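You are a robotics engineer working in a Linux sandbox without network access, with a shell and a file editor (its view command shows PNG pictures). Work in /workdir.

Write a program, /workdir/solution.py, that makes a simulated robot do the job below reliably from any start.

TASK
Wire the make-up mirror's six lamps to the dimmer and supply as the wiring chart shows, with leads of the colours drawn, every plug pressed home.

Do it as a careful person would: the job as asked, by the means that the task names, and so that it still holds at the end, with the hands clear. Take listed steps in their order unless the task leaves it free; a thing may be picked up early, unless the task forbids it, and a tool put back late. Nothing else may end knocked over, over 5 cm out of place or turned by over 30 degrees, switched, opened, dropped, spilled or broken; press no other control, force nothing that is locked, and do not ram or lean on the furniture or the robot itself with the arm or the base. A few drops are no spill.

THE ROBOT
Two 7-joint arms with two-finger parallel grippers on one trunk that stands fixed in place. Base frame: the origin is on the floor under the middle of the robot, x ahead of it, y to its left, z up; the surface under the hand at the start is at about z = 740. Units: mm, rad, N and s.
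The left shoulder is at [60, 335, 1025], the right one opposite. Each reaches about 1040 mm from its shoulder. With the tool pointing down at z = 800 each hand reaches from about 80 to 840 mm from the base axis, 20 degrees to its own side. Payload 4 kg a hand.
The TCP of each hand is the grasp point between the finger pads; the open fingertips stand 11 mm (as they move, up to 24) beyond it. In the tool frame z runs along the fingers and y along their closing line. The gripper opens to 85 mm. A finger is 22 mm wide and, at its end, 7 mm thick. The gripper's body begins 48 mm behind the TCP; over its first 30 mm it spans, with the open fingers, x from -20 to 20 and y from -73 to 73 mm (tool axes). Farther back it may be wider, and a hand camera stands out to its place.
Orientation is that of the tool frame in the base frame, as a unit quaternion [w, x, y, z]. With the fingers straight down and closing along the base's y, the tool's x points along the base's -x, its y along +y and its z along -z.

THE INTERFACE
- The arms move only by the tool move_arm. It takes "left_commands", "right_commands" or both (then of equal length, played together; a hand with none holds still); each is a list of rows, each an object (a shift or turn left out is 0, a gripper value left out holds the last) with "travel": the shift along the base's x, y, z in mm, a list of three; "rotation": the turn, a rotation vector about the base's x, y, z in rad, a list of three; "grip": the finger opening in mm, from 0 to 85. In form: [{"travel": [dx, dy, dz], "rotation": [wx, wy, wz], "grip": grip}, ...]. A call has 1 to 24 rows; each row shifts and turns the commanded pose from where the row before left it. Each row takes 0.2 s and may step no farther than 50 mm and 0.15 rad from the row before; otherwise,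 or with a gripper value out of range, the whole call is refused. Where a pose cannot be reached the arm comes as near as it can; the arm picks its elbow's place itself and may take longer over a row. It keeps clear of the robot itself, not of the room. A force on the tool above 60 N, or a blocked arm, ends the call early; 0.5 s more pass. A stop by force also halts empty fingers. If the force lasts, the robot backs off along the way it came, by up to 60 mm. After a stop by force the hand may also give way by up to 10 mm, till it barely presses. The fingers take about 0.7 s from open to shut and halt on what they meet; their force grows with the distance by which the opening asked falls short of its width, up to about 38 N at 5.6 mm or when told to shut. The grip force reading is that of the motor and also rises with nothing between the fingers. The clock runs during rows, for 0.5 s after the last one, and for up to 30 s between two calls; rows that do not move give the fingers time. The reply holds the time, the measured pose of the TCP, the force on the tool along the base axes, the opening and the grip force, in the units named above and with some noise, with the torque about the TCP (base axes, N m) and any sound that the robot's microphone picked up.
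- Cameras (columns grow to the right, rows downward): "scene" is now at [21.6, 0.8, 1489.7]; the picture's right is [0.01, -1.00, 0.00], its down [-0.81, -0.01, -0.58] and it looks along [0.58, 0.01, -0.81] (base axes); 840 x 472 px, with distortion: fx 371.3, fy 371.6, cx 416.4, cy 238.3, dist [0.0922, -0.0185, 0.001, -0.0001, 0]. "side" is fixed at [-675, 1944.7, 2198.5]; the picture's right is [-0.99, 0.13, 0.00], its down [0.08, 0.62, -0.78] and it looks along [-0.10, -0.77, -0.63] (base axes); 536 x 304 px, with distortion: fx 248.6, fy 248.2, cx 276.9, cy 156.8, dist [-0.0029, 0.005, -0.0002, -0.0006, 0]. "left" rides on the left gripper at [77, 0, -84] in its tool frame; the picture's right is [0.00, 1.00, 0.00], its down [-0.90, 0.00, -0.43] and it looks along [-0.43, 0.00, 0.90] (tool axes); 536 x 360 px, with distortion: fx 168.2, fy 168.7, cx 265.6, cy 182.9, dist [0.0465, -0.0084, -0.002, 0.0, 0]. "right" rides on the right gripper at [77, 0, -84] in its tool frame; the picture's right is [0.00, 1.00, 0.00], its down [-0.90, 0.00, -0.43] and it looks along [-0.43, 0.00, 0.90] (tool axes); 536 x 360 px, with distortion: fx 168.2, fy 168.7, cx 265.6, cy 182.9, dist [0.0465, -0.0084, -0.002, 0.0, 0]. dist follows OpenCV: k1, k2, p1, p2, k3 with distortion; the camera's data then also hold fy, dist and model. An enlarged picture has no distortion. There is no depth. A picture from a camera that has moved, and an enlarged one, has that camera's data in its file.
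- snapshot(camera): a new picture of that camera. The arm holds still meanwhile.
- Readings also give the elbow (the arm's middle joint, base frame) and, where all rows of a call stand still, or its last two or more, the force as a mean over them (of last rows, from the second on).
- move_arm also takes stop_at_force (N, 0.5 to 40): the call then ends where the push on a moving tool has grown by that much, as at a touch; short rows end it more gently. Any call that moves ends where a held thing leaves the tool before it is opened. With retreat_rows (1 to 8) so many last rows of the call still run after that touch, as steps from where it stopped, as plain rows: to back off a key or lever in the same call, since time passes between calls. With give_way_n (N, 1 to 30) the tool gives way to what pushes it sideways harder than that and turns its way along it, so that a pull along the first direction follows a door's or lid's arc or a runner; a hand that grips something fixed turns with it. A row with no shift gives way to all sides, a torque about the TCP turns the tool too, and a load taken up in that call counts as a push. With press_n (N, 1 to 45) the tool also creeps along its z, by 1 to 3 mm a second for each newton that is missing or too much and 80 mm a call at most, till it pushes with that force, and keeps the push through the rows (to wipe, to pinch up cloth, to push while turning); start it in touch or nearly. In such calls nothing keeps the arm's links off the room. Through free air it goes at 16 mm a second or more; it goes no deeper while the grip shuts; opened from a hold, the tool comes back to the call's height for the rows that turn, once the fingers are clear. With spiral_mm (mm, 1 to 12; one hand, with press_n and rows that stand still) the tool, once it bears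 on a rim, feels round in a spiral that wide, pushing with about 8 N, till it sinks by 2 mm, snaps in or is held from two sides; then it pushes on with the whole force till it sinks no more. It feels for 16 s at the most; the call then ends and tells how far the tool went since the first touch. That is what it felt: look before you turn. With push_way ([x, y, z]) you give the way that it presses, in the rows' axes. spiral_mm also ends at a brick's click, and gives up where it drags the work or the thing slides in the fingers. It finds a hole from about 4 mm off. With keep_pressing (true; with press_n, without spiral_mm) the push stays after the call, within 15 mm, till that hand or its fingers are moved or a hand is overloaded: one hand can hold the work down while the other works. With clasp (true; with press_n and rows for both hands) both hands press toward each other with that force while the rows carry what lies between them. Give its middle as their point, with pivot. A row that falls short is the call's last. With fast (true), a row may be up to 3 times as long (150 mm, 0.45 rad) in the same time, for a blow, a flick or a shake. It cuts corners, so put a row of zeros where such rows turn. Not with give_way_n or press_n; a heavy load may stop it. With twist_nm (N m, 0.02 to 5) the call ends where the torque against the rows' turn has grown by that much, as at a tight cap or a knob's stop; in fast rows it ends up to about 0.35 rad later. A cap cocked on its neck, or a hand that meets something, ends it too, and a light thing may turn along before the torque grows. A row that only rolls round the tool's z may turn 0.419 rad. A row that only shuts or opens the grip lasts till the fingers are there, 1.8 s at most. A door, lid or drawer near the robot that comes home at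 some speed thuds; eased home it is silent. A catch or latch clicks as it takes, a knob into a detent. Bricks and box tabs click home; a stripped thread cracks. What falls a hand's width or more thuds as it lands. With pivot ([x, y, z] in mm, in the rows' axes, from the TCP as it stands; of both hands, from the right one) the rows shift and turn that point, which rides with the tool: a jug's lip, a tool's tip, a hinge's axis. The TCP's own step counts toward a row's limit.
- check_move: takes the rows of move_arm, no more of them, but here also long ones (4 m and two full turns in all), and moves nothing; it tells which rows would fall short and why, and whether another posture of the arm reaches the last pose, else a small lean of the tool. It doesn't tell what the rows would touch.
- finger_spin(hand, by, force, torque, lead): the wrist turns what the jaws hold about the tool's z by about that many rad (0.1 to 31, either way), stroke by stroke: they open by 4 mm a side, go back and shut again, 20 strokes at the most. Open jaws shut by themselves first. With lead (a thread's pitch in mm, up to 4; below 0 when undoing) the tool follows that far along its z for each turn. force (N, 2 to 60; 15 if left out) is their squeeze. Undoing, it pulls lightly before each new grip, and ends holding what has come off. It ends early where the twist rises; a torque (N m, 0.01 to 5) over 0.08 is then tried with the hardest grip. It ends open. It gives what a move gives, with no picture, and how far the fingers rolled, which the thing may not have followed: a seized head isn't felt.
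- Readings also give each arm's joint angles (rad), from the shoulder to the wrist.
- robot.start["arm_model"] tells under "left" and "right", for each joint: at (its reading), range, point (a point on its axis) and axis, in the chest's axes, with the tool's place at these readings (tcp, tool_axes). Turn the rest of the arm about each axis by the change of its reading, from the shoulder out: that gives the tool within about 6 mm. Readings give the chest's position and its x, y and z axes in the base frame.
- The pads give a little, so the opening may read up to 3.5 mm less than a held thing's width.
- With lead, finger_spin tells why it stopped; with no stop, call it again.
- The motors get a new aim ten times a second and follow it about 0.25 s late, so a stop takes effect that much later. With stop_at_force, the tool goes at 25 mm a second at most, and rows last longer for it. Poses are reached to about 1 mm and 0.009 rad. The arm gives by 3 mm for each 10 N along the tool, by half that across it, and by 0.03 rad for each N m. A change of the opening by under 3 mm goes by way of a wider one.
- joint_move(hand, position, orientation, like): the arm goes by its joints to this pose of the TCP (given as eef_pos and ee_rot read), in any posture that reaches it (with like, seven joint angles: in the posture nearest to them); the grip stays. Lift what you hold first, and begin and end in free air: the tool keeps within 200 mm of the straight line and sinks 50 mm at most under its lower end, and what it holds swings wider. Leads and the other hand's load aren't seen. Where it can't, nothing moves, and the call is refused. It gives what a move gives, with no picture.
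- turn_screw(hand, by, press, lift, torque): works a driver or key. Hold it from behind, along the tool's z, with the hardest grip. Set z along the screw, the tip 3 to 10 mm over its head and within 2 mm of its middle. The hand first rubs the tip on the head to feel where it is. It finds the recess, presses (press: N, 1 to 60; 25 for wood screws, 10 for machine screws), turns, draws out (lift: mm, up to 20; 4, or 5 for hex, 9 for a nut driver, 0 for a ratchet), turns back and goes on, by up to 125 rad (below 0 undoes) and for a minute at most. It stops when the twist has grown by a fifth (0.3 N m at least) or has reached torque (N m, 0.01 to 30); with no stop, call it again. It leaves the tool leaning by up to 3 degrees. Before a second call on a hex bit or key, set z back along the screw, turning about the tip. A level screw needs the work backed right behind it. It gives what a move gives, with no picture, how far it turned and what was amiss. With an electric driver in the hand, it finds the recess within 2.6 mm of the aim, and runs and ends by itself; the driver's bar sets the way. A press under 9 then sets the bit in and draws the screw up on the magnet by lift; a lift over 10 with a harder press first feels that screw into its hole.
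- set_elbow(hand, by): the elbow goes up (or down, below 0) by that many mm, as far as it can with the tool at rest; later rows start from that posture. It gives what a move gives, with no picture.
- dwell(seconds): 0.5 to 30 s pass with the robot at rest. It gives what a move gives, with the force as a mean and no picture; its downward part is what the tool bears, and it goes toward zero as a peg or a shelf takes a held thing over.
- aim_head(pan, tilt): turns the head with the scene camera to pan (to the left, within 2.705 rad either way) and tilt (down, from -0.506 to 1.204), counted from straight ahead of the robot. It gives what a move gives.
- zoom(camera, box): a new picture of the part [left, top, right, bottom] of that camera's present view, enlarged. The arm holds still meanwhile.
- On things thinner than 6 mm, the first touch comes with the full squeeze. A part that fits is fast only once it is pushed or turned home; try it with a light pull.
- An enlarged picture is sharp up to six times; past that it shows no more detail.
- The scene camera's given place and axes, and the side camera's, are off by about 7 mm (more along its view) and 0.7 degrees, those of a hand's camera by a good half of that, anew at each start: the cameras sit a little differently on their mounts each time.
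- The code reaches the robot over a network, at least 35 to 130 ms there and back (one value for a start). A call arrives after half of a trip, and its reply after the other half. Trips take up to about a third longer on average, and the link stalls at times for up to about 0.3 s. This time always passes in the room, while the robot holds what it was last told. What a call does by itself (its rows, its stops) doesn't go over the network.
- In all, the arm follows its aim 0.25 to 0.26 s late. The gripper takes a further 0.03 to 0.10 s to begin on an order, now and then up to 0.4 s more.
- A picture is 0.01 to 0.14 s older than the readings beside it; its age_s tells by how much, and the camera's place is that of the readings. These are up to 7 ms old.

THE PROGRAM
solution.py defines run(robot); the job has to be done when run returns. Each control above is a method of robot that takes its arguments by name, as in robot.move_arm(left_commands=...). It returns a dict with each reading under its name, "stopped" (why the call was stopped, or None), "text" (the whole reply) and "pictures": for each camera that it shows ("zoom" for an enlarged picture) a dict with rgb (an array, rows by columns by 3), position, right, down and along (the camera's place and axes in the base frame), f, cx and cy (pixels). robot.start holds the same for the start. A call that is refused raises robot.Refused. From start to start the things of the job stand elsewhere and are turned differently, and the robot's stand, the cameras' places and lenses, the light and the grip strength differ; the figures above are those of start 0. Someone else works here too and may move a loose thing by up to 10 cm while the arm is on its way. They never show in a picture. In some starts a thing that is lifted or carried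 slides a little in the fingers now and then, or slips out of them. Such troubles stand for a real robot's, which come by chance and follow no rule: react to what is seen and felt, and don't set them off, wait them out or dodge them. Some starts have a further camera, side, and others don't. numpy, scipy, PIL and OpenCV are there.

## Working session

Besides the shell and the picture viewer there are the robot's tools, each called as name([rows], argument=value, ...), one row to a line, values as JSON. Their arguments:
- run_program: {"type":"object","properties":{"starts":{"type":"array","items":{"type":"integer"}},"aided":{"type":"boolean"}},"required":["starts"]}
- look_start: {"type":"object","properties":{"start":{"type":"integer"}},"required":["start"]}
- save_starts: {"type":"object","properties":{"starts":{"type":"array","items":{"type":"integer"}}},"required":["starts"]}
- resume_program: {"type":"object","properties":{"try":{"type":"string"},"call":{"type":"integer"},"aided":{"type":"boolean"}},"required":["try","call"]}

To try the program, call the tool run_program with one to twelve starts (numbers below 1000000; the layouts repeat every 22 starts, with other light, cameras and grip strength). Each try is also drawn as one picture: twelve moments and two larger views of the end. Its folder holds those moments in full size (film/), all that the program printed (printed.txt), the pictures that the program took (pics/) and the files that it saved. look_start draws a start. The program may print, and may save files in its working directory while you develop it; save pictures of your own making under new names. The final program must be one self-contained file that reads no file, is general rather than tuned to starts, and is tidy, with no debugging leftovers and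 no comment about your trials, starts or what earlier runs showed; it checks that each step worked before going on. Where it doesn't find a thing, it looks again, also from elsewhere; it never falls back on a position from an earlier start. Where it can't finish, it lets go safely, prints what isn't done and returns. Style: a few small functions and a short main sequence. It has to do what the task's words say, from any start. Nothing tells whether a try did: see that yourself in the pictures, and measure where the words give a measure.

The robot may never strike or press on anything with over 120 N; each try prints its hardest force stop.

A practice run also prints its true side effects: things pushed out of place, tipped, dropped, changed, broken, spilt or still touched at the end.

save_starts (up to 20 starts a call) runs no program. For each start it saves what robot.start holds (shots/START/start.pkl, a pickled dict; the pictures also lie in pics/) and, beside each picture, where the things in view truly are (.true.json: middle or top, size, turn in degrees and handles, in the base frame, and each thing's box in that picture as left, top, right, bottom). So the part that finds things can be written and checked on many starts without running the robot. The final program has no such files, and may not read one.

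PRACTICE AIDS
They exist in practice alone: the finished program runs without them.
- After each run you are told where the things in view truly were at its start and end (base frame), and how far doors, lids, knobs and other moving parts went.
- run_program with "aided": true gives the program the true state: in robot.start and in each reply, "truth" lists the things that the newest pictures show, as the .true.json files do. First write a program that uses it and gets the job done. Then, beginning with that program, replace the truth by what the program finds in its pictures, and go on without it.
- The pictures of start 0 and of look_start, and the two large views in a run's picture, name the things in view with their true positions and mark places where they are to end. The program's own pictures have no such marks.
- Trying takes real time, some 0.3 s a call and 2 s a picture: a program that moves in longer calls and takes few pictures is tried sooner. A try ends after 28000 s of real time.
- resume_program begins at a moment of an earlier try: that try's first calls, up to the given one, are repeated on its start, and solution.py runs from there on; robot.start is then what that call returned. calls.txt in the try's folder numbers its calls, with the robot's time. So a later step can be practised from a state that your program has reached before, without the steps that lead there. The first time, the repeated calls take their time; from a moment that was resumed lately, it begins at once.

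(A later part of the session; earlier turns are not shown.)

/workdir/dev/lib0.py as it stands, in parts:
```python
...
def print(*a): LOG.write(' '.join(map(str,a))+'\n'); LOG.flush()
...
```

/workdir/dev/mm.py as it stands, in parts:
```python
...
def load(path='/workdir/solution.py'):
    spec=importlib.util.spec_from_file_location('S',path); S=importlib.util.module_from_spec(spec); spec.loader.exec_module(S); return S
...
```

```bash
cd /workdir/dev && python3 fin.py 4 "dimmer OUT,1 IN,2 OUT,3 IN,1 OUT,2 IN" $(cd ../runs; ls -d 065_*) 2>&1 | tail -20; cd ..; cmp solution.py clean_v9.py && echo same; sed -n 1,110p solution.py; head -5 runs/064_start3002/calls.txt | cut -c1-250; ls runs/064_start3002
```

```text
065_start3011 proud max 1.2 dimmer IN
065_start3012 proud max 0.3 dimmer IN
065_start3013 proud max 0.3 1 IN
065_start3014 proud max 0.5 3 OUT
065_start3015 proud max 0.4 2 OUT
065_start3016 proud max 0.7 dimmer OUT
065_start3017 proud max 0.6 dimmer IN
065_start3018 proud max 0.6 5 OUT
065_start3019 proud max 1.1 dimmer OUT
065_start3020 proud max 0.4 1 IN
065_start3021 proud max 0.8 dimmer IN
same
"""Wire the make-up mirror: seven leads, fourteen barrel plugs, upright sockets.

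A lead is lifted by one plug. Each hand then takes a plug as it hangs tip down
from the other hand, and presses it into its socket, leaning to its own side.
Lengths are in mm. The mirror's frame has its origin amid the lamps' sockets,
x away from the robot and y to its left.
"""
from collections import namedtuple
from contextlib import suppress
from itertools import product

import cv2
import numpy as np
from scipy.ndimage import maximum_filter, uniform_filter
from scipy.optimize import least_squares
from scipy.spatial.transform import Rotation

UP = np.array([0.0, 0.0, 1.0])
SIDE = {"left": 1, "right": -1}
OTHER = {"left": "right", "right": "left"}

SOCKETS = {
    "1 IN": (-100, 165), "1 OUT": (-100, 85), "2 IN": (-100, 40), "2 OUT": (-100, -40),
    "3 IN": (-100, -85), "3 OUT": (-100, -165), "4 IN": (100, -165), "4 OUT": (100, -85),
    "5 IN": (100, -40), "5 OUT": (100, 40), "6 IN": (100, 85), "6 OUT": (100, 165),
    "dimmer OUT": (-100, 255), "dimmer IN": (0, 255), "supply OUT": (60, 255),
}
BULBS = np.array([(x, y, 21.0) for x in (-100, 100) for y in (-125, 0, 125)])
Lead = namedtuple("Lead", "colour left right")  # with the socket that each hand serves
CHART = [Lead("white", "5 IN", "4 OUT"), Lead("white", "6 IN", "5 OUT"), Lead("white", "1 OUT", "2 IN"),
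         Lead("white", "2 OUT", "3 IN"), Lead("blue", "3 OUT", "4 IN"), Lead("red", "supply OUT", "dimmer IN"),
         Lead("white", "dimmer OUT", "1 IN")]  # in an order that leaves the hands and arms most room
LENGTH = {"white": 190, "red": 210, "blue": 290}
OVER_LEADS, HANDOVER_HEIGHT = 120, 85  # above the sockets
ROUNDS, ATTEMPTS = 3, 2  # over the chart, and at each lead in a round
PATIENCE, MOST_STEPS = 4, 20  # the setbacks or steps that end an attempt
SURVEY_SPOTS = [(-190, -270), (130, -270), (-190, 290), (130, 290)]
BENCH = np.array([620.0, 0.0, 740.0])  # about the middle of what the head sees of it
SOCKET_HEIGHT = 34.3
CHART_AT, CHART_HALF = np.array([225, 0, 105]), (210, 150)  # it stands behind the mirror, more or less to one side
CHART_WAYS = np.array([[0, 1, 0], [0.33, 0, 0.94]])  # across it and up it
ROOM_ON_RIGHT = 545  # from the mirror's middle, short of the wall

# A plug, measured from its tip: barrel, body, then the lead's tapering sleeve.
BARREL, BODY, SLEEVE = 9.7, 33.3, 42.3
BARREL_R, BODY_R, SLEEVE_R = 2.75, 5.5, (3.95, 2.7)
MIDDLE = (BARREL + BODY) / 2
DIP = 3.0  # how far its round tip goes into a socket before it has to be pushed

# The robot. Places on a hand are in its tool frame.
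CAMERAS = ("scene", "left", "right")
CAMERA_AT, CAMERA_ALONG = np.array([77, 0, -84]), np.array([-0.24, 0, 0.97])
SHOULDER, WRIST, REACH = np.array([60, 335, 1025]), 310, (270, 715)
FINGERTIP, FINGER_HALF = 24.0, 11.0
HAND = np.array([[(-11, -20, -34), (11, 20, 24)], [(-19, -50, -78), (19, 50, -34)],  # boxes: fingers, their links,
                 [(0, 0, -310), (0, 0, -100)], [(60, -13, -101), (94, 13, -67)]])  # the wrist, the camera
PADDING = np.array([0, 0, 42, 10])  # round each box; the camera could hook a lead
FREE_END = 18.0  # how much of a plug stands out below the fingers that press it in
PARK = {"left": (400, 470, 1020), "right": (420, -335, 1020)}
ELBOW_UP = [0, 0.2, 0, 1.7, 0, 1.25, 0]
SIGHTING_POSES = np.radians([(-90, 90, 25), (-10, 180, 20), (10, 0, 0), (90, 110, 25), (90, 90, -5)])
LIFTING_LEANS = np.radians((-12, -6, 0, 4, 8, 12, 16, 22))
OUTWARD = {"left": 1.25, "right": -1.25}  # the bearings to which the hands lean at the handover
STILL = {"travel": [0, 0, 0]}

Plug = namedtuple("Plug", "tip axis")  # the axis runs from the tip to the lead
Hold = namedtuple("Hold", "plug ready")  # a plug in the tool frame; ready if it can be plugged in like that
Grasp = namedtuple("Grasp", "hand plug flip lean")  # of a lying plug; flip is 1 with the camera on the lead's side
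Target = namedtuple("Target", "name at facing lean")  # a socket, and how a hand gets at it


class Setback(Exception):
    """A step didn't work out."""


class Miss(Setback):
    """A plug wasn't seen where it should be, or the fingers didn't get it."""


class Impasse(Setback):
    """A setback that trying again at once will hardly mend."""


# ---------------------------------------------------------------- geometry

def unit(v):
    v = np.asarray(v, float)
    return v / np.linalg.norm(v, axis=-1, keepdims=True)


def turn(rotvec):
    return Rotation.from_rotvec(rotvec).as_matrix()


def heading(angle):
    return np.array([np.cos(angle), np.sin(angle), 0.0])


def bearing(v):
    return np.arctan2(v[1], v[0])


def nearest_angle(angle, to):
    return to + (angle - to + np.pi) % (2 * np.pi) - np.pi


def middle(plug):
    return plug.tip + MIDDLE * plug.axis


1 1.4 s aim_head
2 1.5 s snapshot
3 3.5 s set_elbow
4 8.7 s move_arm
5 10.8 s joint_move
calls.txt
film
film.png
pics
printed.txt
solution.py
```

View /workdir/v/a.png

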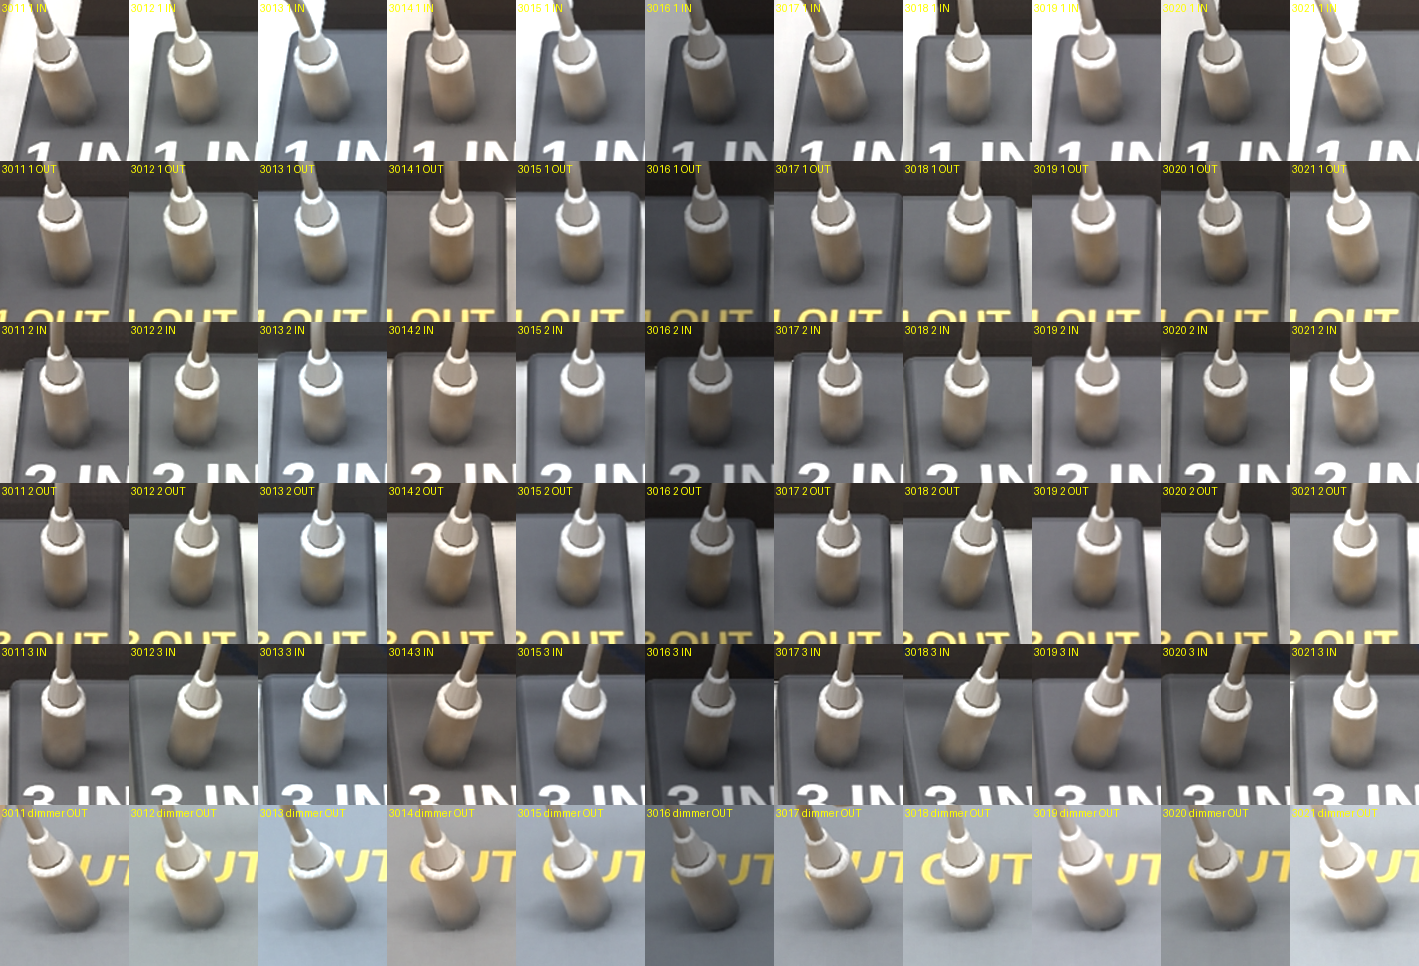

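View /workdir/runs/065_start3020/film.png

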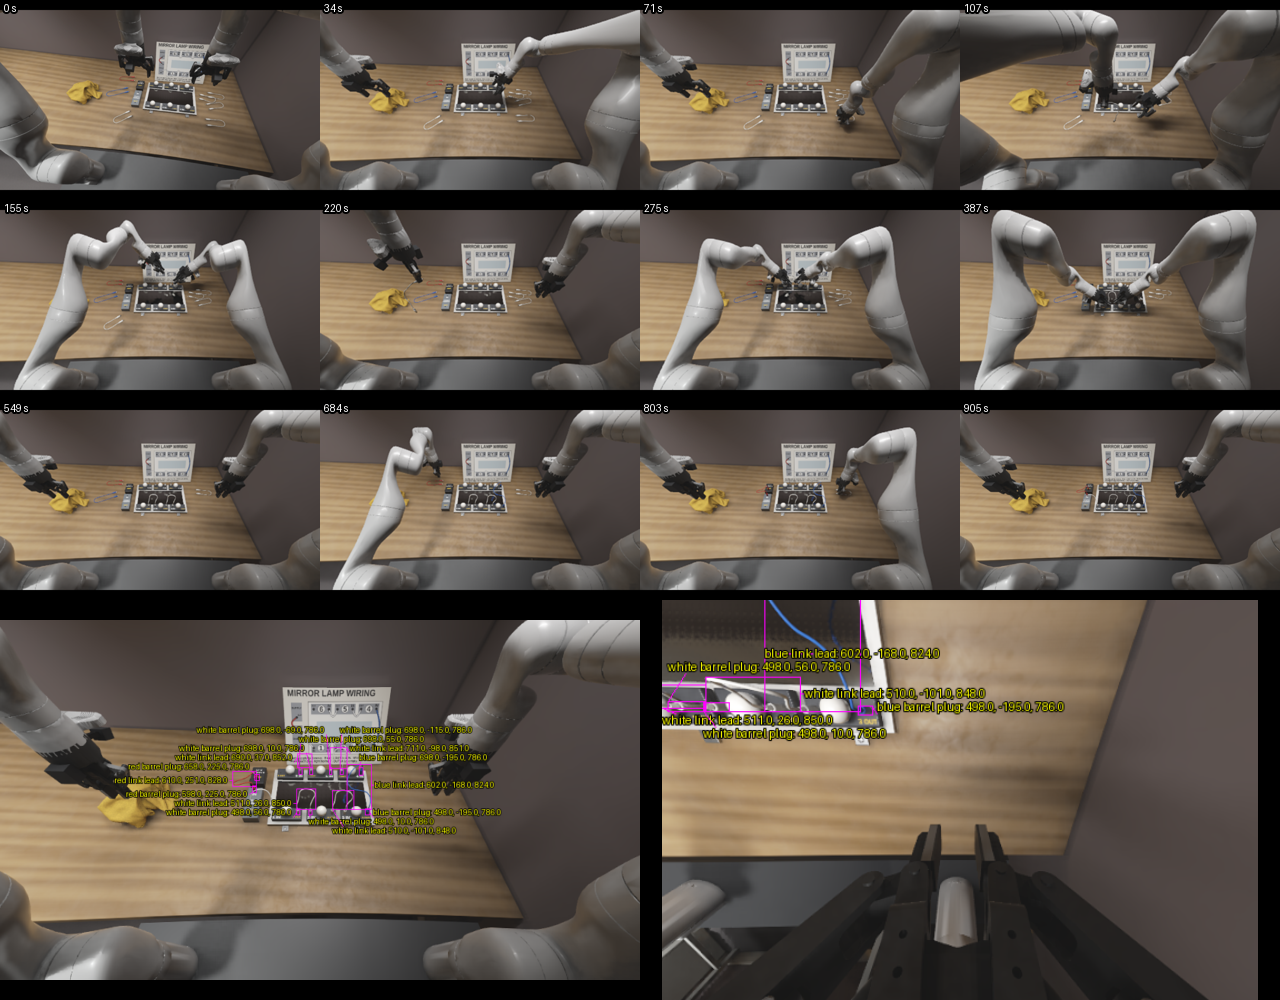

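```bash
cd /workdir && for t in 064_start3001 064_start3002 064_start3003 065_start3011 065_start3020 064_start3010; do echo == $t; python3 - <<EOF
import glob, json, os, numpy as np
out=[]
for f in sorted(glob.glob('runs/$t/pics/*.json')):
    d=json.load(open(f)); p=d.get('position')
    n=os.path.basename(f).split('_')[0]
    if p is None: continue
    a=d.get('along')
    if p[2]<960 and a[2]<-0.7 and int(n)>25: out.append((n,[int(v) for v in p]))
print(len(out), out)
EOF
done; cat dev/cp.py | head -30
```

```text
== 064_start3001
7 [('052', [434, -428, 912]), ('125', [408, 256, 911]), ('195', [572, -445, 911]), ('259', [634, -476, 909]), ('322', [644, 303, 912]), ('386', [782, 289, 910]), ('447', [787, -474, 911])]
== 064_start3002
8 [('053', [328, -215, 906]), ('124', [501, 491, 910]), ('192', [453, -242, 908]), ('258', [564, -250, 911]), ('275', [534, -228, 910]), ('342', [548, 520, 909]), ('410', [666, 515, 911]), ('479', [733, -236, 905])]
== 064_start3003
8 [('052', [311, -212, 906]), ('125', [477, 455, 911]), ('197', [516, -326, 909]), ('214', [551, -319, 912]), ('281', [611, -329, 907]), ('345', [556, 451, 910]), ('409', [745, 360, 906]), ('475', [710, -309, 912])]
== 065_start3011
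8 [('049', [429, -140, 909]), ('121', [497, 521, 910]), ('187', [544, -251, 907]), ('262', [670, -276, 906]), ('326', [592, 495, 910]), ('392', [718, 540, 909]), ('453', [823, -268, 908]), ('470', [806, -261, 904])]
== 065_start3020
8 [('048', [404, -381, 909]), ('122', [346, 302, 911]), ('140', [374, 320, 910]), ('206', [558, -406, 911]), ('271', [599, -347, 910]), ('331', [576, 392, 910]), ('391', [771, 390, 909]), ('452', [639, -419, 910])]
== 064_start3010
8 [('049', [454, -404, 907]), ('121', [508, 364, 909]), ('185', [627, -448, 908]), ('247', [818, -349, 909]), ('307', [694, 337, 910]), ('378', [754, 383, 909]), ('439', [594, -490, 908]), ('512', [445, 9, 909])]
import sys,glob
from PIL import Image,ImageDraw
# cp.py cols width run:call,call ...
cols,W=int(sys.argv[1]),int(sys.argv[2]); H=W*2//3; ims=[]
for a in sys.argv[3:]:
    run,cs=a.split(':'); fs=sorted(glob.glob(f'/workdir/runs/{run}/pics/*_zoom.png'),key=lambda f:int(f.split('/')[-1].split('_')[0]))
    z=[int(l.split()[0]) for l in open(f'/workdir/runs/{run}/calls.txt') if 'zoom' in l]
    for c in map(int,cs.split(',')):
        im=Image.open(fs[z.index(c)]).convert('RGB'); im.thumbnail((W,H)); ImageDraw.Draw(im).text((2,2),f'{run[-3:]} {c}',fill=(255,255,0)); ims.append(im)
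sh=Image.new('RGB',(W*cols,H*-(-len(ims)//cols)))
for k,im in enumerate(ims): sh.paste(im,(k%cols*W,k//cols*H))
sh.save('/workdir/v/a.png')
```

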